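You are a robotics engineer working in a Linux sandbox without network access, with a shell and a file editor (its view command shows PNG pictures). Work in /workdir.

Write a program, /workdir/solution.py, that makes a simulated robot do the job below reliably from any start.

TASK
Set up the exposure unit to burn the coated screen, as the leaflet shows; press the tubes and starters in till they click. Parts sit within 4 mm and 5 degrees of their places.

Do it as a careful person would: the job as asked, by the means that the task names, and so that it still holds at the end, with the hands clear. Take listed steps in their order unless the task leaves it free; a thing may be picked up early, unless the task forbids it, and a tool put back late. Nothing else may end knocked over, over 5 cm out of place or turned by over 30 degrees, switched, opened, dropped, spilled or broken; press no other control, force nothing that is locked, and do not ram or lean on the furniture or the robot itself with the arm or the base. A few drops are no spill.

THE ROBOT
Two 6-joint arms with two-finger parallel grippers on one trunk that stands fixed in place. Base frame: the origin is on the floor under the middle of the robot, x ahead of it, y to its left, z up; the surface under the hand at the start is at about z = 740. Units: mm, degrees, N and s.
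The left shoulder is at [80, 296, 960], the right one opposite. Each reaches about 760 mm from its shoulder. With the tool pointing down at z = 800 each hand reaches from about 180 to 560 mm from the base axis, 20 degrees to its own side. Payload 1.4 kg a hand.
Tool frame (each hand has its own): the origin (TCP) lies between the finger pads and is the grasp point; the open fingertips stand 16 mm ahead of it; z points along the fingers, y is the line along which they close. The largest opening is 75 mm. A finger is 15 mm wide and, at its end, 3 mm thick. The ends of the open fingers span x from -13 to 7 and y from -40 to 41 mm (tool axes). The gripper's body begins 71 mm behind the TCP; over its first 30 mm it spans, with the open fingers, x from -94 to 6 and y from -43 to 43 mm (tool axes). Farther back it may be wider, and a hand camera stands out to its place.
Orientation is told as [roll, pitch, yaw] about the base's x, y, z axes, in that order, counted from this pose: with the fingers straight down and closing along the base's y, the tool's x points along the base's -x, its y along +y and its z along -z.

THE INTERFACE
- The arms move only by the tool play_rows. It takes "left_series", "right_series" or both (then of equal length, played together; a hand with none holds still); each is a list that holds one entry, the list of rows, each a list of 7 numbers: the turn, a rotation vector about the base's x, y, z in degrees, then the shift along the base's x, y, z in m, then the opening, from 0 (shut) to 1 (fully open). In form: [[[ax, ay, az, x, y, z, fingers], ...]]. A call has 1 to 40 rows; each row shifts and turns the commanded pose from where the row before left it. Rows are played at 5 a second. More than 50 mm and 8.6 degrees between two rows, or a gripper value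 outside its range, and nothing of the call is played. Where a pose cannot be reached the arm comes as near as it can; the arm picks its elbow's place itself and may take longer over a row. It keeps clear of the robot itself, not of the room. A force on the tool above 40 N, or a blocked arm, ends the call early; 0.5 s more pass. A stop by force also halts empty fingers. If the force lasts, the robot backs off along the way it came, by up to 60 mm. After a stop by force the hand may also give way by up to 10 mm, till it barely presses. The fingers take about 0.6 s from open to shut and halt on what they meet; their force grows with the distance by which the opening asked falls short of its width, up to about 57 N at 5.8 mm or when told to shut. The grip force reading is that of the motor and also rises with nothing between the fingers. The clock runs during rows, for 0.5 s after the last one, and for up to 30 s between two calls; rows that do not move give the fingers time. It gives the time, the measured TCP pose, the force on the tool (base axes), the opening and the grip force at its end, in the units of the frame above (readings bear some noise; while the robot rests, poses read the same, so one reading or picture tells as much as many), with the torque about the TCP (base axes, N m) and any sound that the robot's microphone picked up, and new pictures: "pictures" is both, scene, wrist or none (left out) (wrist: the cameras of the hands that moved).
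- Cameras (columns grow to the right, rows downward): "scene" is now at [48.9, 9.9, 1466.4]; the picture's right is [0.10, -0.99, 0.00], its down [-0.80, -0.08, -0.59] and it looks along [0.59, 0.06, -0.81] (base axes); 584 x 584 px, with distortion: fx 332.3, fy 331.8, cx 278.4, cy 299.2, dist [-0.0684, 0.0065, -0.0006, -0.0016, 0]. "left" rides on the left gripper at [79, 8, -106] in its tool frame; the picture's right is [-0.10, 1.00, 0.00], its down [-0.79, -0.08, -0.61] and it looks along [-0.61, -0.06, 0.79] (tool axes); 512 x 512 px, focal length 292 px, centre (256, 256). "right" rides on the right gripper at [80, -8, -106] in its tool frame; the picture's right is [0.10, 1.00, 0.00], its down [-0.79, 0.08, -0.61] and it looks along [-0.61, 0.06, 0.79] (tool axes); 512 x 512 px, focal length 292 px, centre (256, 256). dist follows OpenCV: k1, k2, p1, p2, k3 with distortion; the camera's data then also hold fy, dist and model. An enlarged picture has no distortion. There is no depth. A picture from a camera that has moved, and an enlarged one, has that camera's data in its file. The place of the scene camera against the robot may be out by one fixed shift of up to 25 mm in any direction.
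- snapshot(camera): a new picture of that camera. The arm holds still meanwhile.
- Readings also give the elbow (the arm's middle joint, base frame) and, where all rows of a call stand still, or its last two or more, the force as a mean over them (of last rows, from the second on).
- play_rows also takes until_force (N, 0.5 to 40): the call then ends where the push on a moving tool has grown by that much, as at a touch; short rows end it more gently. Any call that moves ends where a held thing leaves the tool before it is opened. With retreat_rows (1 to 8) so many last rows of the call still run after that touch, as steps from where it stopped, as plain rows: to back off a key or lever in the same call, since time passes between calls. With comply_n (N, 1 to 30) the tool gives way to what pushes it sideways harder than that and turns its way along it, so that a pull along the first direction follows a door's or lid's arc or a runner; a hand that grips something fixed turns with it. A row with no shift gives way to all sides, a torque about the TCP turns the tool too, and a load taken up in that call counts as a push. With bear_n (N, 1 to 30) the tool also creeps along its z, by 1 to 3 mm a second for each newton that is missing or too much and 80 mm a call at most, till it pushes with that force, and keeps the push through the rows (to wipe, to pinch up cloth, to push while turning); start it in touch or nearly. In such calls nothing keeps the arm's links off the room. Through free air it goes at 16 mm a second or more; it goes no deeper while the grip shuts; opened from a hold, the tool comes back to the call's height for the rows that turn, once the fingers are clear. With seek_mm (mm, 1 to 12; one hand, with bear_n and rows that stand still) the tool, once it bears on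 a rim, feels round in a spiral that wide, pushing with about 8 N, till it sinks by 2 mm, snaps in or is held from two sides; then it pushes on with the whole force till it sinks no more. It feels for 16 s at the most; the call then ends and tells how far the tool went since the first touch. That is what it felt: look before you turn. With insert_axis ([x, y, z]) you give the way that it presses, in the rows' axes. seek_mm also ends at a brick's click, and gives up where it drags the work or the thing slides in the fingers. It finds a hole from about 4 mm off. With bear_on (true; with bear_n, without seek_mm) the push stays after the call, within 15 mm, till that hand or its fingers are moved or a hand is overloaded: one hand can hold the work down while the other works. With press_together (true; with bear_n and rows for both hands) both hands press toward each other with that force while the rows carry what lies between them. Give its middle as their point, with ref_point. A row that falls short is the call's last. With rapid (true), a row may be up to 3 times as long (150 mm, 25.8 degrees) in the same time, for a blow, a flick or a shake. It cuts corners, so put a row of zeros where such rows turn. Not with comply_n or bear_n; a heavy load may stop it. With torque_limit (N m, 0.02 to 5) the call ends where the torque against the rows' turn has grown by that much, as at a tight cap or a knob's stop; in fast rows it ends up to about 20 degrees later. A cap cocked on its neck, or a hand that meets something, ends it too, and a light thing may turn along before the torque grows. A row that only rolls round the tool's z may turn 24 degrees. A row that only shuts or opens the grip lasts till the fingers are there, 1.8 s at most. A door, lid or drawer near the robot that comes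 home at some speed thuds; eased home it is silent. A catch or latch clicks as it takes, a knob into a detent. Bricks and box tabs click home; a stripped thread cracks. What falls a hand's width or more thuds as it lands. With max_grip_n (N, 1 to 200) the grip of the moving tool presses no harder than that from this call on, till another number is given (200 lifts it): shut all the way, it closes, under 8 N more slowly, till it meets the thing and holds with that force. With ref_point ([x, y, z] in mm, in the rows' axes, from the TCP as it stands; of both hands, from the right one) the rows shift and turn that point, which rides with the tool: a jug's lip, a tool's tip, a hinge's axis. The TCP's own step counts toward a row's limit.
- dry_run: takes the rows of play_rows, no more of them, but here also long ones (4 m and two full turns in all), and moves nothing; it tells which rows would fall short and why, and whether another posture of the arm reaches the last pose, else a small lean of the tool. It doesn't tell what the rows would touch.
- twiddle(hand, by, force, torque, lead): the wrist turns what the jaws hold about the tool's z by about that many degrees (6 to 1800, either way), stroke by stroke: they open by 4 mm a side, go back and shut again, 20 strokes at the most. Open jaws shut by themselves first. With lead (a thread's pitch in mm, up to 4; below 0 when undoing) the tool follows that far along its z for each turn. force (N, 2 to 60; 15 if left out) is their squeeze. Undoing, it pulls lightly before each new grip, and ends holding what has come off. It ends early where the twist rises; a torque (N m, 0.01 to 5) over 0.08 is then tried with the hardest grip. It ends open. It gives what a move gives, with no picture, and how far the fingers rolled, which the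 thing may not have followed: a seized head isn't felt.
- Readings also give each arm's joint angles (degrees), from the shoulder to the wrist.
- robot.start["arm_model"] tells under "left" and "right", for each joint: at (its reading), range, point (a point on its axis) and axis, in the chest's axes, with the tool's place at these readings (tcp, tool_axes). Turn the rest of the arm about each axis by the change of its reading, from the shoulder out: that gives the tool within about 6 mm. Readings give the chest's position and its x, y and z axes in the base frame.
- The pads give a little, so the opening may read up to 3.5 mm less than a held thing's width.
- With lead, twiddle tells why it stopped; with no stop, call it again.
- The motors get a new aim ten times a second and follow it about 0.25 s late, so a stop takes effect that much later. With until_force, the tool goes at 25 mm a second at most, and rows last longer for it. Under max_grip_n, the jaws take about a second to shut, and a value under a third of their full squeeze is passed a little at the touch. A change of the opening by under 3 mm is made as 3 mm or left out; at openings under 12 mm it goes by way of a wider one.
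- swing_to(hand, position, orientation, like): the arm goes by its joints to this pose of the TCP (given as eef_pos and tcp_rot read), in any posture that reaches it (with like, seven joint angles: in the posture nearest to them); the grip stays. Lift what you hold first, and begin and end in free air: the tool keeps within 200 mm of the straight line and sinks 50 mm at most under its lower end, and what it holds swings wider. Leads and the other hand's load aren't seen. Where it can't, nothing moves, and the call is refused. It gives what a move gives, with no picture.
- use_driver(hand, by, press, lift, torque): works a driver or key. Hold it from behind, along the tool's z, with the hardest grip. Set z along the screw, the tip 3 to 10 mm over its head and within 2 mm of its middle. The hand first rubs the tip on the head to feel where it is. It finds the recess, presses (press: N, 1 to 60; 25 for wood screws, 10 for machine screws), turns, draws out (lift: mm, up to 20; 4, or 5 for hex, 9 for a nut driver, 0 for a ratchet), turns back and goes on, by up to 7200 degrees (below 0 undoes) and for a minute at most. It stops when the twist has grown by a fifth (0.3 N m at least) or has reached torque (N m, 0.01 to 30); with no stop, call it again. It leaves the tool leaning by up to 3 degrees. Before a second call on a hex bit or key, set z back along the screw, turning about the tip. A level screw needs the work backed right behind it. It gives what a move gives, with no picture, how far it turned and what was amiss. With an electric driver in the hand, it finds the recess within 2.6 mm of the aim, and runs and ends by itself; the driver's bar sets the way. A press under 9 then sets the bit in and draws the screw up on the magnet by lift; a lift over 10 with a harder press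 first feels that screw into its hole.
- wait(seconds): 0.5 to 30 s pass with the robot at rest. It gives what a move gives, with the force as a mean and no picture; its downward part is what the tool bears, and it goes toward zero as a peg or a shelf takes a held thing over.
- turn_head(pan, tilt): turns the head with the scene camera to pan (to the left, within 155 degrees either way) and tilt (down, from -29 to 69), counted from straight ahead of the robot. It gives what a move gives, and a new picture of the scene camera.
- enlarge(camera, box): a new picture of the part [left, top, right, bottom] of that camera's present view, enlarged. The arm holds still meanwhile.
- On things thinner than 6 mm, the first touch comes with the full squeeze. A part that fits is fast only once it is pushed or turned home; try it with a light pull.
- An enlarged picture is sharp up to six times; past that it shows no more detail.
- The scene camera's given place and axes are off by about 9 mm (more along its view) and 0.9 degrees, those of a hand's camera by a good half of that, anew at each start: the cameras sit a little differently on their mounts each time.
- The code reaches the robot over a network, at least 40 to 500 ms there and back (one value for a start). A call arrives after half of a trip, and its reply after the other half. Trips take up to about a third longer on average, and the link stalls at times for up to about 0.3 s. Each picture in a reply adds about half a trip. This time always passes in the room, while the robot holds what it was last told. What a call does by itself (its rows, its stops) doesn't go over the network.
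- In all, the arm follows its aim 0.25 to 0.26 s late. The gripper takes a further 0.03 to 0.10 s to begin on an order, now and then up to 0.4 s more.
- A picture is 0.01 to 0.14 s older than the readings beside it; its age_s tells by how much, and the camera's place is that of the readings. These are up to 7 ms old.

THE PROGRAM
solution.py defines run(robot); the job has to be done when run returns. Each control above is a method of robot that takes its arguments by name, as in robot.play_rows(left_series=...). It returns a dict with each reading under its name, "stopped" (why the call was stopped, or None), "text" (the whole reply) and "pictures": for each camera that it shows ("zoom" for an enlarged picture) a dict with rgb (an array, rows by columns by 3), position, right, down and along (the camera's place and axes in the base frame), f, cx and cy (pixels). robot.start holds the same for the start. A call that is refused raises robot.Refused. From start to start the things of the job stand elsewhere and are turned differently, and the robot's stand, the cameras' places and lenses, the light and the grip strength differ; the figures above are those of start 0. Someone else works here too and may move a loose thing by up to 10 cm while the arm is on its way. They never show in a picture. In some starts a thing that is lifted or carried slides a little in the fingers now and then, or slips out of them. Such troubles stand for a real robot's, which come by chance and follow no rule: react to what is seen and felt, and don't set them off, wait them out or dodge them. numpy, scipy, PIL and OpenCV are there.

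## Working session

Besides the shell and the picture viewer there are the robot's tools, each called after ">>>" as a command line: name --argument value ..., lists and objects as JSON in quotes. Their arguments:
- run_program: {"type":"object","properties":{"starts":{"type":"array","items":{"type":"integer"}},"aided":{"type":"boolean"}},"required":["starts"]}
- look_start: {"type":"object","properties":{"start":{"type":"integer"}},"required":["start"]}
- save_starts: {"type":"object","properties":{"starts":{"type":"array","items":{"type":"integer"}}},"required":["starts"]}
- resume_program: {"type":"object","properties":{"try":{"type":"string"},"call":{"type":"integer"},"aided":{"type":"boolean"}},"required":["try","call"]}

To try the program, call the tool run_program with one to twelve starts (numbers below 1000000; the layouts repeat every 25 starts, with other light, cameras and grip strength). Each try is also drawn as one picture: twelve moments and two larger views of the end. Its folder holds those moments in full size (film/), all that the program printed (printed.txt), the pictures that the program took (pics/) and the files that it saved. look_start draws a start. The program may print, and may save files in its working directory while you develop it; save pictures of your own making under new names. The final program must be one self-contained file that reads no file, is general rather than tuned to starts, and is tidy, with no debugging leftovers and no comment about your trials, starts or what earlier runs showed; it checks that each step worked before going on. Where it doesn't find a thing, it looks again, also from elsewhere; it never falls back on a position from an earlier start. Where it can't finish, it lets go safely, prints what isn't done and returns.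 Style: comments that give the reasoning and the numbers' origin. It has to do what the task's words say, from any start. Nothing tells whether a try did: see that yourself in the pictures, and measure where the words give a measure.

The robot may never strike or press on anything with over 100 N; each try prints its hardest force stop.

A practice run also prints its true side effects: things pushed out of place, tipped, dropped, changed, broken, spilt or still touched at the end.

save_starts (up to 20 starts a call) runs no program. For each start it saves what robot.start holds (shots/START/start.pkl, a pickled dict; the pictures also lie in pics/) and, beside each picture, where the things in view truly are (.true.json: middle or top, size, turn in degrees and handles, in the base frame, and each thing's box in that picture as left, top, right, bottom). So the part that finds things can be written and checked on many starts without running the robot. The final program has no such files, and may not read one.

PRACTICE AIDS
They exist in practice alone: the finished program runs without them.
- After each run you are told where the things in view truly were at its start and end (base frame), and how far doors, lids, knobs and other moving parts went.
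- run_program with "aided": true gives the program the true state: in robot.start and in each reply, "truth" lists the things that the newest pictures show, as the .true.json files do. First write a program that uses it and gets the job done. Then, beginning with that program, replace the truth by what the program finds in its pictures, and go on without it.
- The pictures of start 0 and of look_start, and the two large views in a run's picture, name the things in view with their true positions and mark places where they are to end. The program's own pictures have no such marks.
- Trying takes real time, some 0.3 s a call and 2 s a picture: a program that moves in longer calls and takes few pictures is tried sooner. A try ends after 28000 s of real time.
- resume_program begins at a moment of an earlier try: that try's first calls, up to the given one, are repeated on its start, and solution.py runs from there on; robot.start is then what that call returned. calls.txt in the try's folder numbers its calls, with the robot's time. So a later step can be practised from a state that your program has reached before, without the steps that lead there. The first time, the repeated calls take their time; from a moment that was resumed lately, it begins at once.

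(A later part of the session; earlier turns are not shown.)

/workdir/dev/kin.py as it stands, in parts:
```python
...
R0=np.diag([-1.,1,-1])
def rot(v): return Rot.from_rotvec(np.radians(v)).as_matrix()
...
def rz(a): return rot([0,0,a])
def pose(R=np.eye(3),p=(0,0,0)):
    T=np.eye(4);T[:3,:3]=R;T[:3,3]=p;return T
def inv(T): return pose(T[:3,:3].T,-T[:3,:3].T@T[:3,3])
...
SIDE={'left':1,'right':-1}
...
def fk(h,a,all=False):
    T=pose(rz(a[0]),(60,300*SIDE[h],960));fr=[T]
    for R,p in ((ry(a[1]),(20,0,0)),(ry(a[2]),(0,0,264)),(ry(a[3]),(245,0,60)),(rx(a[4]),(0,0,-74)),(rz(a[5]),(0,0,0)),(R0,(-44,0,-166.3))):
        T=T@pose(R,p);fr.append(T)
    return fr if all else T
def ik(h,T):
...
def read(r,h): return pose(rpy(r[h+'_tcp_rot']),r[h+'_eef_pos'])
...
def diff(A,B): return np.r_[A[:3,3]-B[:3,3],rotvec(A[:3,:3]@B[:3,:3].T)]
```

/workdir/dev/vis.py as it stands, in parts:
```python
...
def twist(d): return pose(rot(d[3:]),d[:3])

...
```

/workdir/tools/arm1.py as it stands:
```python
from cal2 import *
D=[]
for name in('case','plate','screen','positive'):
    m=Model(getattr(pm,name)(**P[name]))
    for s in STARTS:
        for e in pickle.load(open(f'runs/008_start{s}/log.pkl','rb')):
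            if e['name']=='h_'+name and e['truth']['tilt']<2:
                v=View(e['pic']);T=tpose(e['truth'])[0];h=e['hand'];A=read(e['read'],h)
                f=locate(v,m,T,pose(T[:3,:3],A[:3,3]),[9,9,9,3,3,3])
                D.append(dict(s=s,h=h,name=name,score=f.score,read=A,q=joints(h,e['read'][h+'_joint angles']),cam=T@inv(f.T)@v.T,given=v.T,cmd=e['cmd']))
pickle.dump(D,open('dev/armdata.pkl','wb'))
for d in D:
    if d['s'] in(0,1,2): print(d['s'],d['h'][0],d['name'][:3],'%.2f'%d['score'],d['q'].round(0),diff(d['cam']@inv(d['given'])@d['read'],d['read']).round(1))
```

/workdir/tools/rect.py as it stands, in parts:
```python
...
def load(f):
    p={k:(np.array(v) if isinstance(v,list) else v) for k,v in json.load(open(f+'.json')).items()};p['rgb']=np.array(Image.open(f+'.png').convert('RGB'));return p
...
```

```bash
cd /workdir; echo $PYTHONPATH; time python tools/arm1.py
```

```text
0 l cas 0.71 [-17.  46. -21. -26.   0.  84.] [-5.  -9.4 10.2 -2.2 -2.6 -1.8]
0 l cas 0.63 [ -36.   41.  -12.  -30.    0. -106.] [ 6.8  3.2  7.3 -2.3 -1.7 -1.6]
0 l cas 0.63 [ -32.   48.  -24.  -24.    0. -108.] [ 6.6  2.6  7.5 -2.2 -1.9 -1.8]
0 l cas 0.66 [-38.  53. -33. -20.  -0. -40.] [-2.2  8.3  3.7 -2.3 -1.4 -1.5]
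0 r cas 0.72 [ 43.  56. -34. -52.   8.  14.] [ 10.2 -13.  -13.3  -3.7   2.3  -2.3]
0 r cas 0.67 [  31.   62.  -40.  -28.   22. -104.] [  0.3  -9.7 -11.5  -3.4   2.5  -1.8]
0 r cas 0.68 [  32.   56.  -33.  -28.   12. -114.] [  0.2 -10.5 -11.3  -3.4   2.3  -1.9]
0 r cas 0.79 [ 40.  56. -35. -51.  11.  18.] [  9.1 -11.9 -12.4  -3.6   2.5  -2.3]
1 l cas 0.69 [-32.  50. -29. -22.   2. 104.] [ 1.1 -5.3 -3.1 -1.5 -2.8 -0.1]
1 l cas 0.74 [-29.  50. -28. -23.   1.  89.] [ 2.4 -6.  -4.1 -1.2 -2.8 -0.1]
1 l cas 0.69 [-44.  51. -29. -22.   1. -88.] [-11.5 -10.8  -5.3  -1.9  -3.2   0.1]
1 l cas 0.69 [ -46.   54.  -34.  -20.    0. -102.] [-11.9  -9.6  -5.   -2.1  -3.2   0. ]
1 r cas 0.60 [ 30.  54. -34. -20.   0. -45.] [-0.4 -7.2  4.6 -0.9  0.4  2. ]
1 r cas 0.68 [ 44.  56. -36. -19.  -0. 104.] [ 5.8  0.6  2.3 -0.5  0.4  1.9]
1 r cas 0.71 [ 43.  48. -24. -25.  -0.  89.] [ 4.8  1.4  4.1 -0.5  0.3  2.3]
1 r cas 0.64 [ 26.  46. -19. -27.   2. -91.] [-5.3 -2.2  4.9 -0.8  0.6  2.3]
2 l cas 0.73 [-27.  53. -34. -20.  -1. -83.] [ 3.5  1.9  5.4 -1.4 -1.7 -2. ]
2 l cas 0.75 [-10.  36.  -4. -33.   0. 110.] [-0.9 -8.3  7.8 -1.  -1.7 -2.3]
2 l cas 0.76 [-18.  49. -25. -24.  -2.  87.] [-2.9 -5.7  6.5 -1.  -1.6 -2. ]
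2 l cas 0.71 [-30.  44. -17. -28.   0. -93.] [ 4.   0.   6.  -1.6 -1.5 -2. ]
2 r cas 0.62 [ 42.  40.   3. -88.   6.   6.] [  0.7 -12.8 -20.9  -3.8   3.8  -1.5]
2 r cas 0.68 [  33.   54.  -32.  -26.    8. -114.] [  5.3  -9.  -10.4  -4.2   3.3  -1. ]
2 r cas 0.68 [ 42.  57. -35. -48.  19.  32.] [ -2.3 -18.  -16.4  -4.6   3.7  -1.3]
2 r cas 0.67 [ 42.  47. -19. -63.   1.   2.] [ -0.8 -13.8 -17.2  -3.9   3.5  -1.4]
0 l pla 0.71 [ 17.  51. -27. -24.  -0. 100.] [ 3.6 -5.6 12.6 -1.  -3.8 -1.3]
1 l pla 0.71 [  -7.   49.  -24.  -25.    0. -104.] [-6.2 -7.6 -3.2 -0.3 -4.1  0.4]
2 l pla 0.84 [ 18.  57. -38. -49.  -6. -12.] [-8.2  0.2  4.5  1.3 -1.5 -2.5]
0 l scr 0.86 [ 39.  26.  16. -42.   0.  72.] [ 3.4 -3.5 12.1 -0.3 -3.7 -1.6]
1 l scr 0.72 [ 12.  24.  19. -43.   0. -68.] [ 0.4 -4.8 -3.5  1.3 -3.6  0.7]
2 l scr 0.83 [ 46.  24.  19. -43.  -0.  90.] [ 3.2 -3.4  8.1  1.  -1.3 -2.8]
0 r pos 0.91 [ 17.  43. -10. -59.  -1.  -2.] [ 1.9 -8.6 -8.6 -1.5  3.1 -1.3]
1 r pos 0.90 [  7.  60. -43. -30.  13.  44.] [ 1.8 -4.6  3.1 -0.8 -0.1  2.4]
2 r pos 0.88 [ 17.  61. -42. -26. -19. -66.] [ 8.9  0.7  0.8 -1.3  1.4 -1.1]
real	0m20.581s
user	0m19.676s
sys	0m0.595s
```

```bash
cd /workdir; cat > tools/arm2.py <<'E'
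import sys,pickle;sys.path.insert(0,'/workdir/dev')
from kin import *
from vis import twist
from scipy.optimize import least_squares
D=[d for d in pickle.load(open('dev/armdata.pkl','rb')) if d['score']>.55]
AX=[2,1,1,1,0,2]
def tau(h,a):
    F=fk(h,a,True);c=(F[6]@[-35,0,-120,1])[:3];el=F[2][:3,3];wr=F[3][:3,3];t=[]
    for j in range(6):
        ms=[(1.,c)]+([(1.2,(el+wr)/2+(wr-el)*.2)] if j<=2 else [])+([(1.2,(F[1][:3,3]+el)/2)] if j<=1 else [])
        t.append(sum(m*np.cross(p-F[j][:3,3],[0,0,-9.8])@F[j][:3,AX[j]]/1000 for m,p in ms))
    return np.array(t)
groups=sorted({(d['s'],d['h']) for d in D})
for d in D: d['tau']=tau(d['h'],d['q']);d['mount']=inv(d['read'])@d['given'];d['fix']=inv(fk(d['h'],d['q']))@d['read']
print(len(D),np.mean([diff(d['read'],fk(d['h'],d['q'])) for d in D],0),np.std([d['tau'] for d in D],0),np.mean([d['tau'] for d in D],0))
def res(x,G,ds):
    r=[]
    for d in ds:
        T=fk(d['h'],d['q']+x[:6]+G[:6]*d['tau']+G[6:12]*np.tanh(d['tau']/.1))@d['fix']@d['mount']@twist(x[6:12])
        T[:3,3]+=x[12:15]
        # compare at a point 160 mm ahead of the camera
        Q=pose(p=(0,0,160));r.append(diff(d['cam']@Q,T@Q)/[.7,.7,.7,.3,.3,.4])
    return np.r_[np.ravel(r),x/np.r_[[2]*6,[3]*3,[.35]*3,[2]*3]]
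def jac(f,x): r=f(x);return r,np.stack([(f(x+1e-3*e)-r)/1e-3 for e in np.eye(len(x))],1)
for free in([],range(1,6),range(1,12)):
  G=np.zeros(12);X={g:np.zeros(15) for g in groups};free=list(free)
  for it in range(3):
    H=np.eye(12)*.1;b=np.zeros(12);R=[]
    for g in groups:
        ds=[d for d in D if (d['s'],d['h'])==g]
        r,J=jac(lambda z:res(z[:15],z[15:],ds),np.r_[X[g],G]);A,B=J[:,:15],J[:,15:]
        dx=np.linalg.lstsq(A,-r,rcond=None)[0];X[g]=X[g]+dx;r=r+A@dx;B=B-A@np.linalg.lstsq(A,B,rcond=None)[0]
        H+=B.T@B;b-=B.T@r;R.append(r[:-15].reshape(-1,6)*[.7,.7,.7,.3,.3,.4])
    if free and it<2: G[free]+=np.linalg.solve(H[np.ix_(free,free)],b[free])
  print('G',G,'rms',np.vstack(R).std(0));Z=np.array(list(X.values()));print(' mean',Z.mean(0),'\n sd',Z.std(0))
for g in groups: print(g,X[g].round(1))
E
time python tools/arm2.py
```

```text
131 [-0.06  0.03 -0.08  0.    0.01 -0.01] [0.   1.01 0.3  0.28 0.09 0.  ] [ 0.   10.1   4.63  0.21 -0.   -0.  ]
G [0. 0. 0. 0. 0. 0. 0. 0. 0. 0. 0. 0.] rms [1.02 1.   2.09 0.31 0.32 0.25]
 mean [-0.08 -0.01  0.47  0.17 -0.37  0.64  0.8  -0.54 -1.35  0.03  0.05 -0.02  2.21  0.38  0.02] 
 sd [ 0.62  1.1   1.84  2.68  1.5   2.03  3.22  3.31  5.14  0.27  0.47  0.37 10.41  4.02  1.39]
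G [ 0.    0.03  0.56 -0.19 -0.02  0.74  0.    0.    0.    0.    0.    0.  ] rms [1.01 0.95 2.02 0.32 0.32 0.25]
 mean [-0.04 -0.72 -1.57 -0.03 -0.36  0.6   0.76 -0.86 -0.71  0.07  0.04 -0.03  2.65  0.22 -0.16] 
 sd [ 0.61  1.07  1.77  2.61  1.49  2.03  3.18  3.06  4.93  0.27  0.46  0.37 10.33  3.84  1.45]
G [ 0.   -0.04  1.06 -0.64 -1.5   0.58  0.   -0.07 -3.8  -0.01  0.26  5.83] rms [1.02 0.94 2.02 0.32 0.32 0.25]
 mean [-0.02  0.01 -0.02 -0.01 -0.35  0.59  0.72 -0.7  -0.76  0.1   0.03 -0.03  2.59  0.07 -0.1 ] 
 sd [ 0.61  1.09  1.78  2.64  1.49  2.03  3.18  2.96  4.95  0.28  0.47  0.37 10.24  3.8   1.38]
(0, 'left') [  0.4  -0.8   1.   -3.4  -1.6  -1.9  -0.8  -3.2 -10.3   0.5  -0.2  -0.1  -6.1   2.6   2.3]
(0, 'right') [-0.4  2.3 -2.4  3.2 -1.7 -0.9 -4.9  2.4 -1.2  0.   0.   0.2  7.3  4.6  0.7]
(1, 'left') [-0.8 -0.4  1.7 -5.2  0.5  1.1 -3.4  4.3  2.7  0.3  0.2  0.2 -9.2  1.7  0.1]
(1, 'right') [-0.3  0.  -0.9  1.  -0.2  2.5 -2.7 -0.9 -1.  -0.1 -0.2 -0.1  2.4  2.7  0.9]
(2, 'left') [ 0.2 -0.7  0.9 -2.5 -0.6 -2.3 -1.  -0.7 -7.6  0.   0.1  0.2 -2.7 -1.2  0.4]
(2, 'right') [ 1.4  0.6 -0.4  3.9 -2.6 -2.5  2.   0.3 -3.5  0.4  0.5  0.5 22.8 -5.6 -3.3]
(3, 'left') [-0.5 -1.4  0.8  1.8  2.8 -0.6  3.  -2.   3.4  0.4 -1.7 -1.5 16.6 -1.  -4.2]
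(3, 'right') [ 0.3  0.7 -0.7 -0.5 -1.8  2.1 -3.2 -1.5  3.4  0.  -0.3 -0.2 -1.4  1.7  0.1]
(4, 'left') [ 0.2  0.3 -0.5  2.9  0.3  1.4  3.2 -5.2 -5.3  0.4  0.2 -0.  10.6 -1.9  0.6]
(4, 'right') [-0.1  1.   0.3  4.1 -1.3 -2.7 -1.9  0.2  5.4 -0.1 -0.5 -0.3 19.5  0.2  0.5]
(5, 'left') [ 0.7  0.2  0.1 -1.4 -1.9  1.   5.9  1.2 -1.8  0.1 -0.5 -0.7 -3.5  3.1  0.2]
(5, 'right') [-0.5 -0.5  0.2 -0.   1.6 -1.6  1.1 -4.1 -3.4  0.1  0.4  0.3  2.8 -1.7  0.1]
(7, 'left') [-0.6 -0.2 -0.2 -1.3  2.4 -0.1 -2.5  2.   3.   0.4  0.1  0.2 -1.6 -1.3 -0.9]
(7, 'right') [ 0.9 -0.7  1.2 -3.  -1.7  3.9 -1.   3.2  4.1  0.7  0.3  0.1 -2.2 -0.7 -0.5]
(8, 'left') [-0.1 -0.1  0.1 -1.6 -0.6  4.3  2.3 -1.   0.5 -0.5  0.1 -0.2 -3.3  5.5 -0.5]
(8, 'right') [ 0.8  0.2  0.4  0.4 -1.7  3.7  3.3  1.3  2.6 -0.2  0.3 -0.   2.6  0.2  0. ]
(11, 'left') [-0.1 -1.3  1.6 -2.  -0.2 -0.1  2.8  0.6  4.9  0.   0.1 -0.   0.6  1.7 -0.1]
(11, 'right') [  0.4   3.6  -7.4   0.9  -2.1  -0.9   7.8  -8.2  -7.8  -0.4   0.8   0.3 -22.2 -12.7   2.8]
(12, 'left') [ 0.2  0.2  0.2  2.  -0.3  1.   0.8 -2.5 -6.4 -0.1  0.2  0.1 12.1 -0.8  0.6]
(12, 'right') [-0.3 -0.3  0.4  1.7 -0.5  0.3  2.2 -0.5  1.3  0.   0.2  0.1  6.5  1.6 -0.6]
(13, 'left') [-0.4 -0.6  0.4 -3.2  2.4  2.1 -1.9  5.   0.2  0.1  0.1  0.  -8.3 -5.5 -0.9]
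(13, 'right') [-1.5 -0.7  1.1  4.3  1.3  3.3  3.8 -3.2 -0.8  0.1  0.5  0.1 18.4  3.3 -0.5]
(14, 'left') [-0.3 -1.4  1.7 -3.4 -0.2 -0.  -1.8 -2.1  8.8  0.  -0.1 -0.  -5.8  3.2 -0.1]
(14, 'right') [ 0.   0.1  0.1  1.  -0.6  1.   4.2 -2.1 -9.1  0.2  0.2 -0.   6.   2.1 -0.1]
real	0m4.700s
user	0m4.677s
sys	0m0.102s
```

```bash
cd /workdir; cat > tools/arm3.py <<'E'
import sys,pickle;sys.path.insert(0,'/workdir/dev')
from kin import *
from vis import twist
D=[d for d in pickle.load(open('dev/armdata.pkl','rb')) if d['score']>.55]
groups=sorted({(d['s'],d['h']) for d in D})
for d in D: d['mount']=inv(d['read'])@d['given']
W=np.array([.8,.8,1.2,.3,.3,.35])
def res(x,ds,pz):
    r=[]
    for d in ds:
        T=d['read'].copy();F=fk(d['h'],d['q'],True);Y=rz(d['q'][0])
        E=rot(Y@[0,x[1],x[2]]+F[4][:3,0]*x[0]+F[5][:3,2]*x[3]);c=(T@[pz[0],0,pz[1],1])[:3]
        T=pose(E,c-E@c+Y@x[12:15]+[0,0,x[4]*(np.hypot(*(c-F[0][:3,3])[:2])-450)/100])@T@d['mount']@twist(x[6:12])
        Q=pose(p=(0,0,160));r.append(diff(d['cam']@Q,T@Q)/W)
    return np.r_[np.ravel(r),x/np.r_[[2.5]*4,1.5,1,[3]*3,[.35]*3,[5]*3]]
def jac(f,x): r=f(x);return r,np.stack([(f(x+1e-3*e)-r)/1e-3 for e in np.eye(len(x))],1)
for pz in((0,0),(0,-50),(0,-100),(-44,-166),(-44,0)):
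    X={g:np.zeros(15) for g in groups};R=[];cost=[]
    for g in groups:
        ds=[d for d in D if (d['s'],d['h'])==g]
        for it in range(3):
            r,A=jac(lambda z:res(z,ds,pz),X[g]);dx=np.linalg.lstsq(A,-r,rcond=None)[0];X[g]=X[g]+dx;r=r+A@dx
        R.append(r[:-15].reshape(-1,6)*W);cost.append(r@r)
    Z=np.array(list(X.values()));print(pz,'cost',np.median(cost).round(1),np.sum(cost).round(),'rms',np.vstack(R).std(0),'\n mean',Z.mean(0),'\n sd',Z.std(0))
    if pz==(0,0):
        for g,c in zip(groups,cost): print(g,X[g].round(1),round(c))
E
time python tools/arm3.py
```

```text
(0, 0) cost 84.8 3800.0 rms [1.99 2.76 2.63 0.29 0.31 0.24] 
 mean [-0.43  0.48  0.17  0.44 -0.75  0.    0.39 -1.61 -1.02  0.11  0.03 -0.01 -1.35 -3.21 -0.26] 
 sd [1.43 2.77 1.07 1.7  2.03 0.   3.26 5.37 5.64 0.29 0.33 0.25 4.6  5.66 6.72]
(0, 'left') [-1.4 -2.9 -0.7 -0.9 -1.2 -0.  -0.1 -3.6 -6.   0.5 -0.2 -0.1  0.8 -0.3  6.9] 97
(0, 'right') [ -1.8   3.7  -0.3  -1.1  -2.6  -0.   -4.2   1.7  -2.4   0.1   0.1   0.2  -0.8  -9.2 -11.5] 97
(1, 'left') [ 0.5 -3.5  0.2  0.  -0.4 -0.  -2.9  3.1  2.7  0.2  0.2  0.2  1.2 -7.7 -3.5] 187
(1, 'right') [-0.3  0.7  0.6  1.7 -0.8 -0.  -4.  -1.6 -1.  -0.1 -0.2 -0.1 -0.6 -1.9  4.1] 26
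(2, 'left') [-0.5 -1.9 -0.4 -1.8 -0.2  0.   1.1  1.4 -9.7  0.   0.1  0.1  1.3 -1.9 -1.5] 39
(2, 'right') [ -2.5   4.2   2.4  -3.2  -7.6  -0.    4.8   3.9  -8.6   0.6   0.2   0.2  -1.4 -12.1 -11.7] 429
(3, 'left') [ 1.7  2.3 -0.6 -0.6  1.3 -0.  -2.6 -7.7 -6.2  0.5 -0.9 -0.8 14.4  4.5 -1.4] 292
(3, 'right') [-1.9  0.   0.4  2.1 -0.5 -0.  -4.7 -1.6  2.8  0.1 -0.3 -0.1 -0.4 -0.1 -4.1] 19
(4, 'left') [ 0.4  3.2  0.7  0.8 -2.3  0.   4.9 -9.7  2.4  0.3  0.2  0.  -3.7  0.6  9.6] 287
(4, 'right') [ -1.5   5.9  -2.3  -0.6  -0.1   0.    1.   -6.2  13.6  -0.2  -0.4  -0.4  -9.2 -17.6   4.8] 391
(5, 'left') [-2.2 -0.9  0.7  1.  -0.7 -0.   5.5  3.6  2.3 -0.3 -0.4 -0.5 -0.4 -2.6  0.9] 56
(5, 'right') [ 1.5  0.2 -1.7 -0.5 -0.5 -0.   2.7 -3.8 -3.6  0.   0.4  0.3 -2.1 -1.9  2.1] 36
(7, 'left') [ 2.5 -0.8  0.4 -1.   0.1 -0.  -0.1  1.8  1.7  0.1 -0.2 -0.2  1.5 -2.8 -0.9] 47
(7, 'right') [-1.9 -1.9  1.4  3.6  1.2  0.  -4.8  4.7  1.5  0.7  0.2  0.2  2.   3.4 -3.2] 24
(8, 'left') [-0.7 -1.2  2.1  2.3 -0.1  0.   0.3 -0.7  0.5 -0.5  0.  -0.1 -2.3  0.9 -1.1] 151
(8, 'right') [-1.6  1.4  1.3  3.4 -0.3  0.   1.6  0.4  3.9 -0.3  0.2  0.  -6.8  0.8 -3.4] 18
(11, 'left') [-0.3 -1.2 -0.3  0.1 -0.  -0.   2.4  1.4  4.6  0.1  0.2  0.1 -1.4  0.2  1.7] 25
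(11, 'right') [ -2.   -3.2   0.8  -1.2  -2.1   0.    7.5 -16.8  -6.    0.4   0.5   0.2  -7.4  -1.5  20.6] 678
(12, 'left') [ 0.1  3.2  0.1  1.1 -3.4 -0.  -0.9 -8.1 -2.7  0.1  0.1 -0.1 -2.9  2.4  4.5] 239
(12, 'right') [-0.8  2.4  0.6 -0.4 -1.5  0.   1.  -1.1  2.5  0.1  0.1  0.  -7.3 -4.9 -4.4] 52
(13, 'left') [ 2.4 -2.8 -0.2  2.   2.9  0.  -1.5  8.8 -6.8 -0.   0.   0.1  3.5 -4.8 -6. ] 157
(13, 'right') [  1.3   5.4  -1.4   3.3  -0.7  -0.    0.4  -1.8  -8.2   0.2   0.6   0.3  -6.  -17.2  -8.3] 339
(14, 'left') [-0.2 -2.7 -0.2 -0.2  2.7 -0.  -1.  -1.3  6.5 -0.1 -0.1 -0.  -1.6 -0.9  0.7] 73
(14, 'right') [-0.9  1.9  0.4  0.8 -1.  -0.   3.  -5.4 -8.3  0.1  0.2  0.1 -2.7 -2.5 -1. ] 42
(0, -50) cost 81.5 3700.0 rms [1.96 2.75 2.5  0.3  0.31 0.24] 
 mean [-0.43  0.48  0.11  0.51 -0.61 -0.    0.37 -1.62 -0.97  0.1   0.03 -0.01 -1.   -2.86 -0.37] 
 sd [1.48 2.78 1.31 1.77 1.51 0.   3.25 5.34 5.64 0.29 0.36 0.26 4.35 5.71 6.83]
(0, -100) cost 78.3 3609.0 rms [1.93 2.74 2.32 0.31 0.31 0.25] 
 mean [-0.42  0.48  0.02  0.59 -0.54  0.    0.37 -1.58 -0.92  0.1   0.03 -0.01 -0.66 -2.51 -0.42] 
 sd [1.5  2.77 1.48 1.88 1.47 0.   3.27 5.32 5.64 0.3  0.38 0.28 5.13 5.9  6.68]
(-44, -166) cost 69.6 3575.0 rms [1.93 2.74 2.12 0.31 0.31 0.25] 
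 mean [-0.39  0.49 -0.14  0.72 -0.46 -0.    0.67 -1.42 -0.8   0.09  0.06 -0.01 -0.05 -2.02 -0.74] 
 sd [1.5  2.76 1.58 1.95 1.83 0.   3.3  5.43 5.66 0.31 0.41 0.29 7.43 6.38 6.7 ]
(-44, 0) cost 77.1 3887.0 rms [2.01 2.77 2.62 0.29 0.32 0.24] 
 mean [-0.4   0.48  0.1   0.49 -0.94  0.    0.62 -1.46 -1.02  0.11  0.05 -0.01 -1.18 -3.11 -0.32] 
 sd [1.41 2.76 1.06 1.68 2.87 0.   3.19 5.59 5.67 0.29 0.32 0.23 4.71 5.42 6.92]
real	0m4.949s
user	0m5.067s
sys	0m0.023s
```

```bash
cd /workdir; cat > tools/arm4.py <<'E'
import sys,pickle;sys.path.insert(0,'/workdir/dev')
from kin import *
from vis import twist
D=[d for d in pickle.load(open('dev/armdata.pkl','rb')) if d['score']>.55]
groups=sorted({(d['s'],d['h']) for d in D})
for d in D: d['mount']=inv(d['read'])@d['given'];d['q']=ik(d['h'],d['read'])
Q0={}
for s,h in groups: Q0[s,h]=ik(h,read(pickle.load(open(f'shots/{s}/start.pkl','rb')),h))
W=np.array([.8,.8,1.2,.3,.3,.35])
def res(x,ds,q0,sp):
    r=[];h=ds[0]['h']
    sh=x[12:15]-((fk(h,q0+x[:6])-fk(h,q0))[:3,3] if q0 is not None else 0)
    for d in ds:
        T=fk(h,d['q']+x[:6])@d['mount']@twist(x[6:12]);T[:3,3]+=sh
        Q=pose(p=(0,0,160));r.append(diff(d['cam']@Q,T@Q)/W)
    return np.r_[np.ravel(r),x/np.r_[1,1,1,2.5,2,2,[3.5]*3,[.35]*3,[sp]*3]]
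def jac(f,x): r=f(x);return r,np.stack([(f(x+1e-3*e)-r)/1e-3 for e in np.eye(len(x))],1)
for ref,sp in(('none',15),('start',3),('start',8),('work',3)):
    X={g:np.zeros(15) for g in groups};R=[];cost=[]
    for g in groups:
        ds=[d for d in D if (d['s'],d['h'])==g]
        q0=None if ref=='none' else Q0[g] if ref=='start' else ik(g[1],pose(R0,(420,250*SIDE[g[1]],800)))
        for it in range(3):
            r,A=jac(lambda z:res(z,ds,q0,sp),X[g]);dx=np.linalg.lstsq(A,-r,rcond=None)[0];X[g]=X[g]+dx;r=r+A@dx
        R.append(r[:-15].reshape(-1,6)*W);cost.append(r@r)
    Z=np.array(list(X.values()));print(ref,sp,'cost',np.median(cost).round(1),np.sum(cost).round(),'rms',np.vstack(R).std(0),'\n mean',Z.mean(0),'\n sd',Z.std(0))
    if (ref,sp)==('start',3):
        for g,c in zip(groups,cost): print(g,X[g].round(1),round(c))
E
time python tools/arm4.py
```

```text
none 15 cost 29.9 1368.0 rms [0.83 0.81 2.04 0.3  0.31 0.24] 
 mean [ 0.09 -0.38  0.38  0.59 -0.41  0.5   0.6  -0.74 -1.1   0.08  0.04 -0.    3.24 -0.42 -3.04] 
 sd [ 0.76  1.04  1.51  2.66  1.44  2.18  3.26  4.2   4.51  0.28  0.38  0.28 13.53  5.92  5.86]
start 3 cost 34.4 1569.0 rms [0.91 0.87 2.22 0.3  0.31 0.25] 
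 mean [ 0.07 -0.35  0.46  0.51 -0.39  0.52  0.66 -1.05 -0.96  0.07  0.04 -0.01 -0.9   0.05 -1.27] 
 sd [0.68 0.63 1.3  2.54 1.39 2.14 3.22 3.11 5.09 0.27 0.37 0.26 3.74 5.98 2.26]
(0, 'left') [ 0.2 -0.7  1.2 -3.2 -1.5 -1.7 -0.3 -5.1 -8.8  0.5 -0.2 -0.1 -0.3  0.9  1.8] 55
(0, 'right') [ 0.2  0.8  0.6  2.3 -1.9 -1.5 -4.9  1.  -0.5  0.1  0.   0.3  0.9  3.4 -1.6] 31
(1, 'left') [-0.7 -0.5  0.5 -3.4  0.5  0.8 -3.8  2.   6.3  0.2  0.3  0.2 -5.1 -8.2 -3.6] 42
(1, 'right') [-0.3 -0.1  0.6  0.4 -0.3  2.5 -2.6  0.1 -2.5 -0.1 -0.2 -0.1 -1.6  1.5  1.9] 21
(2, 'left') [ 0.  -0.5  0.9 -2.1 -0.6 -2.2 -1.   0.  -9.4 -0.   0.   0.1  0.3 -1.  -3.1] 33
(2, 'right') [ 2.6 -2.   0.7  5.7 -2.5 -3.4  2.1 -3.4 -0.8  0.6  0.1  0.2  9.1  2.5 -5. ] 140
(3, 'left') [-0.6 -1.4  0.5  3.4  1.8 -0.5  3.3 -1.6  1.6  0.3 -1.  -0.7  5.1 12.  -1.7] 137
(3, 'right') [ 0.2  0.3  0.1 -0.3 -1.8  2.2 -3.5 -2.9  3.2  0.  -0.3 -0.2 -3.7 -2.3 -0.9] 16
(4, 'left') [-0.1  0.1  0.3  2.8  0.3  1.6  3.9 -3.8 -6.6  0.2  0.2 -0.  -1.7  0.2  0.9] 27
(4, 'right') [ 0.5  0.4  1.4  4.3 -1.3 -3.1 -1.8 -0.4  5.8 -0.2 -0.6 -0.2  1.6  8.2 -1.1] 44
(5, 'left') [ 0.4  0.3  0.3 -1.2 -2.1  1.2  6.4  1.4 -0.4 -0.2 -0.6 -0.7 -2.8 -2.  -0.5] 36
(5, 'right') [-0.2 -0.7  0.8  0.1  1.5 -1.9  1.1 -3.9 -3.7  0.   0.4  0.3 -1.7 -1.   1. ] 17
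(7, 'left') [-0.7  0.2 -0.5 -0.3  2.5 -0.1 -2.2  2.7  1.5  0.1  0.2  0.2  2.3 -0.8 -3.3] 37
(7, 'right') [ 0.6 -0.9  0.6 -1.6 -1.7  4.1 -0.8  3.1  3.6  0.7  0.4  0.1 -2.5 -6.  -3.7] 28
(8, 'left') [-0.1 -0.2 -0.2 -0.6 -0.7  4.5  1.6 -1.2  0.7 -0.5  0.2 -0.1 -1.  -0.  -1.2] 21
(8, 'right') [ 0.9 -0.3  0.8  1.1 -1.7  3.8  1.  -0.6  3.5 -0.3  0.4  0.1 -1.7 -0.8 -0.8] 16
(11, 'left') [-0.2 -0.8  2.  -2.1 -0.4 -0.   3.1  0.3  4.9  0.   0.2  0.1 -1.7  1.3 -1.7] 31
(11, 'right') [  0.    0.2  -5.1   2.1  -1.3  -0.8   7.2  -9.8  -7.1   0.1   0.5  -0.  -11.7 -18.1   4.6] 609
(12, 'left') [ 0.1  0.2  1.3  1.8 -0.1  1.2  1.4 -1.4 -8.5 -0.   0.1  0.   1.6  4.6 -2. ] 38
(12, 'right') [ 0.1 -0.3  1.1  1.9 -0.7 -0.   4.8 -1.3  0.6 -0.1  0.2  0.  -1.9  2.4 -1.1] 19
(13, 'left') [-0.4 -0.7 -0.1 -1.9  2.4  2.  -2.5  6.  -1.3 -0.   0.1  0.   0.2 -6.8 -5.1] 38
(13, 'right') [-0.8 -0.7  1.4  4.8  1.   2.9  1.7 -1.7 -4.1  0.3  0.5  0.4 -0.5 10.1 -1.8] 76
(14, 'left') [-0.4 -1.   1.5 -3.1 -0.2  0.  -2.3 -0.9  7.5 -0.1 -0.1 -0.  -4.9 -1.3 -3.4] 40
(14, 'right') [ 0.3  0.1  0.5  1.4 -0.8  0.7  3.8 -3.9 -8.8  0.   0.2  0.   0.1  2.3  0.8] 17
start 8 cost 30.6 1389.0 rms [0.84 0.82 2.07 0.3  0.31 0.25] 
 mean [ 0.07 -0.41  0.37  0.63 -0.4   0.51  0.6  -0.76 -1.07  0.07  0.05 -0.   -1.3  -0.08 -1.83] 
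 sd [0.74 0.9  1.47 2.65 1.42 2.17 3.22 3.86 4.59 0.28 0.38 0.28 4.01 8.69 4.76]
work 3 cost 32.2 1426.0 rms [0.85 0.82 2.07 0.3  0.31 0.25] 
 mean [ 0.05 -0.47  0.35  0.73 -0.39  0.51  0.5  -0.88 -0.94  0.07  0.06 -0.01 -0.58 -1.6  -1.07] 
 sd [0.7  1.05 1.56 2.77 1.41 2.15 3.12 3.22 5.06 0.27 0.38 0.27 2.46 3.15 2.  ]
real	0m4.084s
user	0m3.944s
sys	0m0.132s
```

```bash
cd /workdir; python - <<'E'
import pickle,numpy as np
s=pickle.load(open('shots/3/start.pkl','rb'))
print([ (j['range']) for j in s['arm_model']['left']['joints']] if 'joints' in s['arm_model']['left'] else s['arm_model']['left'])
L=pickle.load(open('runs/008_start3/log.pkl','rb'))
for i in(0,1,22,23): print(L[i]['name'],{k:v for k,v in L[i]['pic'].items() if k!='rgb'})
print(L[22]['read'])
E
```

```text
{'at': [32.88, 18.94, 0.0, 83.43, 77.41, 89.68, 32.76], 'range': [[-148.0, 173.0], [-88.0, 118.0], [0.0, 0.0], [2.0, 175.0], [-88.0, 88.0], [2.0, 178.0], [-118.0, 118.0]], 'point': [[60.0, 300.0, -40.9], [76.8, 289.1, 0.0], [76.8, 289.1, 0.0], [148.7, 242.6, 249.7], [360.5, 105.7, 255.8], [393.9, 84.1, 182.0], [360.8, 105.3, 146.5]], 'axis': [[0.0, 0.0, -1.0], [0.5429, 0.8398, 0.0], [0.0, 0.0, 0.0], [0.5429, 0.8398, 0.0], [0.5429, 0.8398, 0.0], [0.8398, -0.5429, 0.0038], [-0.0002, 0.0067, 1.0]], 'slides': [False, False, False, False, False, False, False], 'tcp': [316.8, 104.5, 15.5], 'tool_axes': [[-1.0, 0.0022, -0.0002], [0.0022, 1.0, -0.0067], [0.0002, -0.0067, -1.0]]}
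scene {'position': array([4.3000e+01, 2.0000e-01, 1.4599e+03]), 'right': array([ 0.0026, -1.    ,  0.    ]), 'down': array([-0.8478, -0.0022, -0.5303]), 'along': array([ 0.5302,  0.0014, -0.8478]), 'f': 276.2, 'cx': 278.4, 'cy': 299.2, 'fy': 275.8, 'dist': array([-0.0684,  0.0065, -0.0006, -0.0016,  0.    ]), 'model': 'radial', 'age_s': 0.114}
tile {'position': array([4.3000e+01, 2.0000e-01, 1.4599e+03]), 'right': array([ 0.0026, -1.    ,  0.    ]), 'down': array([-0.8479, -0.0022, -0.5302]), 'along': array([ 0.5302,  0.0014, -0.8479]), 'f': 752.8, 'cx': 826.3, 'cy': 424.1, 'age_s': 0.103}
finger_full {'position': array([ 318.2,  126.7, 1038.6]), 'right': array([1.012e-01, 9.949e-01, 6.000e-04]), 'down': array([ 0.7858, -0.0803,  0.6134]), 'along': array([ 0.6103, -0.0616, -0.7898]), 'f': 292.3, 'cx': 256.0, 'cy': 256.0, 'age_s': 0.102}
finger {'position': array([ 318.2,  126.7, 1038.6]), 'right': array([1.012e-01, 9.949e-01, 6.000e-04]), 'down': array([ 0.7857, -0.0803,  0.6134]), 'along': array([ 0.6103, -0.0616, -0.7898]), 'f': 623.5, 'cx': 247.5, 'cy': 268.8, 'age_s': 0.111}
{'stopped': None, 't': 22.3, 'left_eef_pos': [399.1, 118.7, 931.5], 'left_tcp_rot': [-0.1, -0.1, -0.2], 'left_force': [-2.2, 0.4, -0.9], 'left_mean force': [-0.97, 0.22, -0.07], 'left_ft_torque': [-0.01, 0.01, -0.03], 'left_width': 75.0, 'left_grasp_force': 0.1, 'left_joint angles': [25.3, 34.9, 0.0, 70.0, 75.0, 90.0, 25.2], 'left_elbow': [214.0, 227.0, 1176.9], 'right_eef_pos': [312.7, -353.9, 1202.7], 'right_tcp_rot': [-0.1, -44.8, -11.9], 'right_force': [0.3, -0.2, -0.5], 'right_mean force': [0.22, -0.49, -0.77], 'right_ft_torque': [0.0, 0.0, 0.01], 'right_width': 75.0, 'right_grasp_force': 0.0, 'right_joint angles': [-12.0, -14.7, 0.0, 70.0, 79.9, 90.1, 0.0], 'right_elbow': [13.9, -289.9, 1215.0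], "left joints allow a turn about the tool's z of": [150.0, -90.0], 'chest position': [0.1, -0.1, 960.0], 'chest axes': [[1.0, 0.0, 0.0], [0.0, 1.0, 0.0], [0.0, 0.0, 1.0]], 'head pan, tilt': [0.1, 58.0], 'truth': [{'name': 'exposure case', 'centre': [573.0, -12.0, 772.0], 'size': [228.0, 182.0, 65.0], 'yaw': 97.0, 'tilt': 0, 'foot_top_z': [740.0, 805.0]}, {'name': 'glass plate', 'centre': [677.0, 404.0, 764.0], 'size': [216.0, 168.0, 30.0], 'yaw': -161.0, 'tilt': 0, 'foot_top_z': [749.0, 779.0]}, {'name': 'film positive', 'centre': [627.0, -237.0, 755.0], 'size': [120.0, 126.0, 13.0], 'yaw': 27.0, 'tilt': 0, 'foot_top_z': [749.0, 762.0]}, {'name': 'coated screen', 'centre': [411.0, 399.0, 759.0], 'size': [150.0, 110.0, 20.0], 'yaw': 108.0, 'tilt': 0, 'foot_top_z': [749.0, 769.0]}, {'name': 'pressure pad', 'centre': [714.0, -438.0, 770.0], 'size': [115.0, 75.0, 47.0], 'yaw': -96.0, 'tilt': 9, 'foot_top_z': [740.0, 800.0]}, {'name': 'steel weight', 'centre': [400.0, 259.0, 767.0], 'size': [36.0, 36.0, 36.0], 'yaw': -124.0, 'tilt': 0, 'foot_top_z': [749.0, 785.0]}, {'name': 'steel weight', 'centre': [550.0, 223.0, 767.0], 'size': [36.0, 36.0, 36.0], 'yaw': 141.0, 'tilt': 0, 'foot_top_z': [749.0, 785.0]}, {'name': 'lamp tube', 'centre': [485.0, -434.0, 757.0], 'size': [136.0, 16.0, 16.0], 'yaw': -93.0, 'tilt': 9, 'foot_top_z': [748.0, 766.0]}, {'name': 'lamp starter', 'centre': [520.0, -380.0, 759.0], 'size': [21.0, 21.0, 36.0], 'yaw': 110.0, 'tilt': 90, 'foot_top_z': [747.0, 771.0]}, {'name': 'lamp tube', 'centre': [405.0, -180.0, 756.0], 'size': [136.0, 16.0, 16.0], 'yaw': 89.0, 'tilt': 12, 'foot_top_z': [739.0, 773.0]}, {'name': 'lamp starter', 'centre': [392.0, -381.0, 759.0], 'size': [21.0, 21.0, 36.0], 'yaw': -88.0, 'tilt': 90, 'foot_top_z': [749.0, 770.0]}, {'name':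 'lamp tube', 'centre': [475.0, -270.0, 761.0], 'size': [136.0, 16.0, 16.0], 'yaw': -89.0, 'tilt': 7, 'foot_top_z': [752.0, 769.0]}, {'name': 'lamp starter', 'centre': [445.0, -511.0, 750.0], 'size': [21.0, 21.0, 36.0], 'yaw': -158.0, 'tilt': 90, 'foot_top_z': [738.0, 762.0]}, {'name': 'glass board', 'centre': [533.0, 344.0, 744.0], 'size': [300.0, 340.0, 9.0], 'yaw': -91.0, 'tilt': 0, 'foot_top_z': [740.0, 749.0]}]}
```

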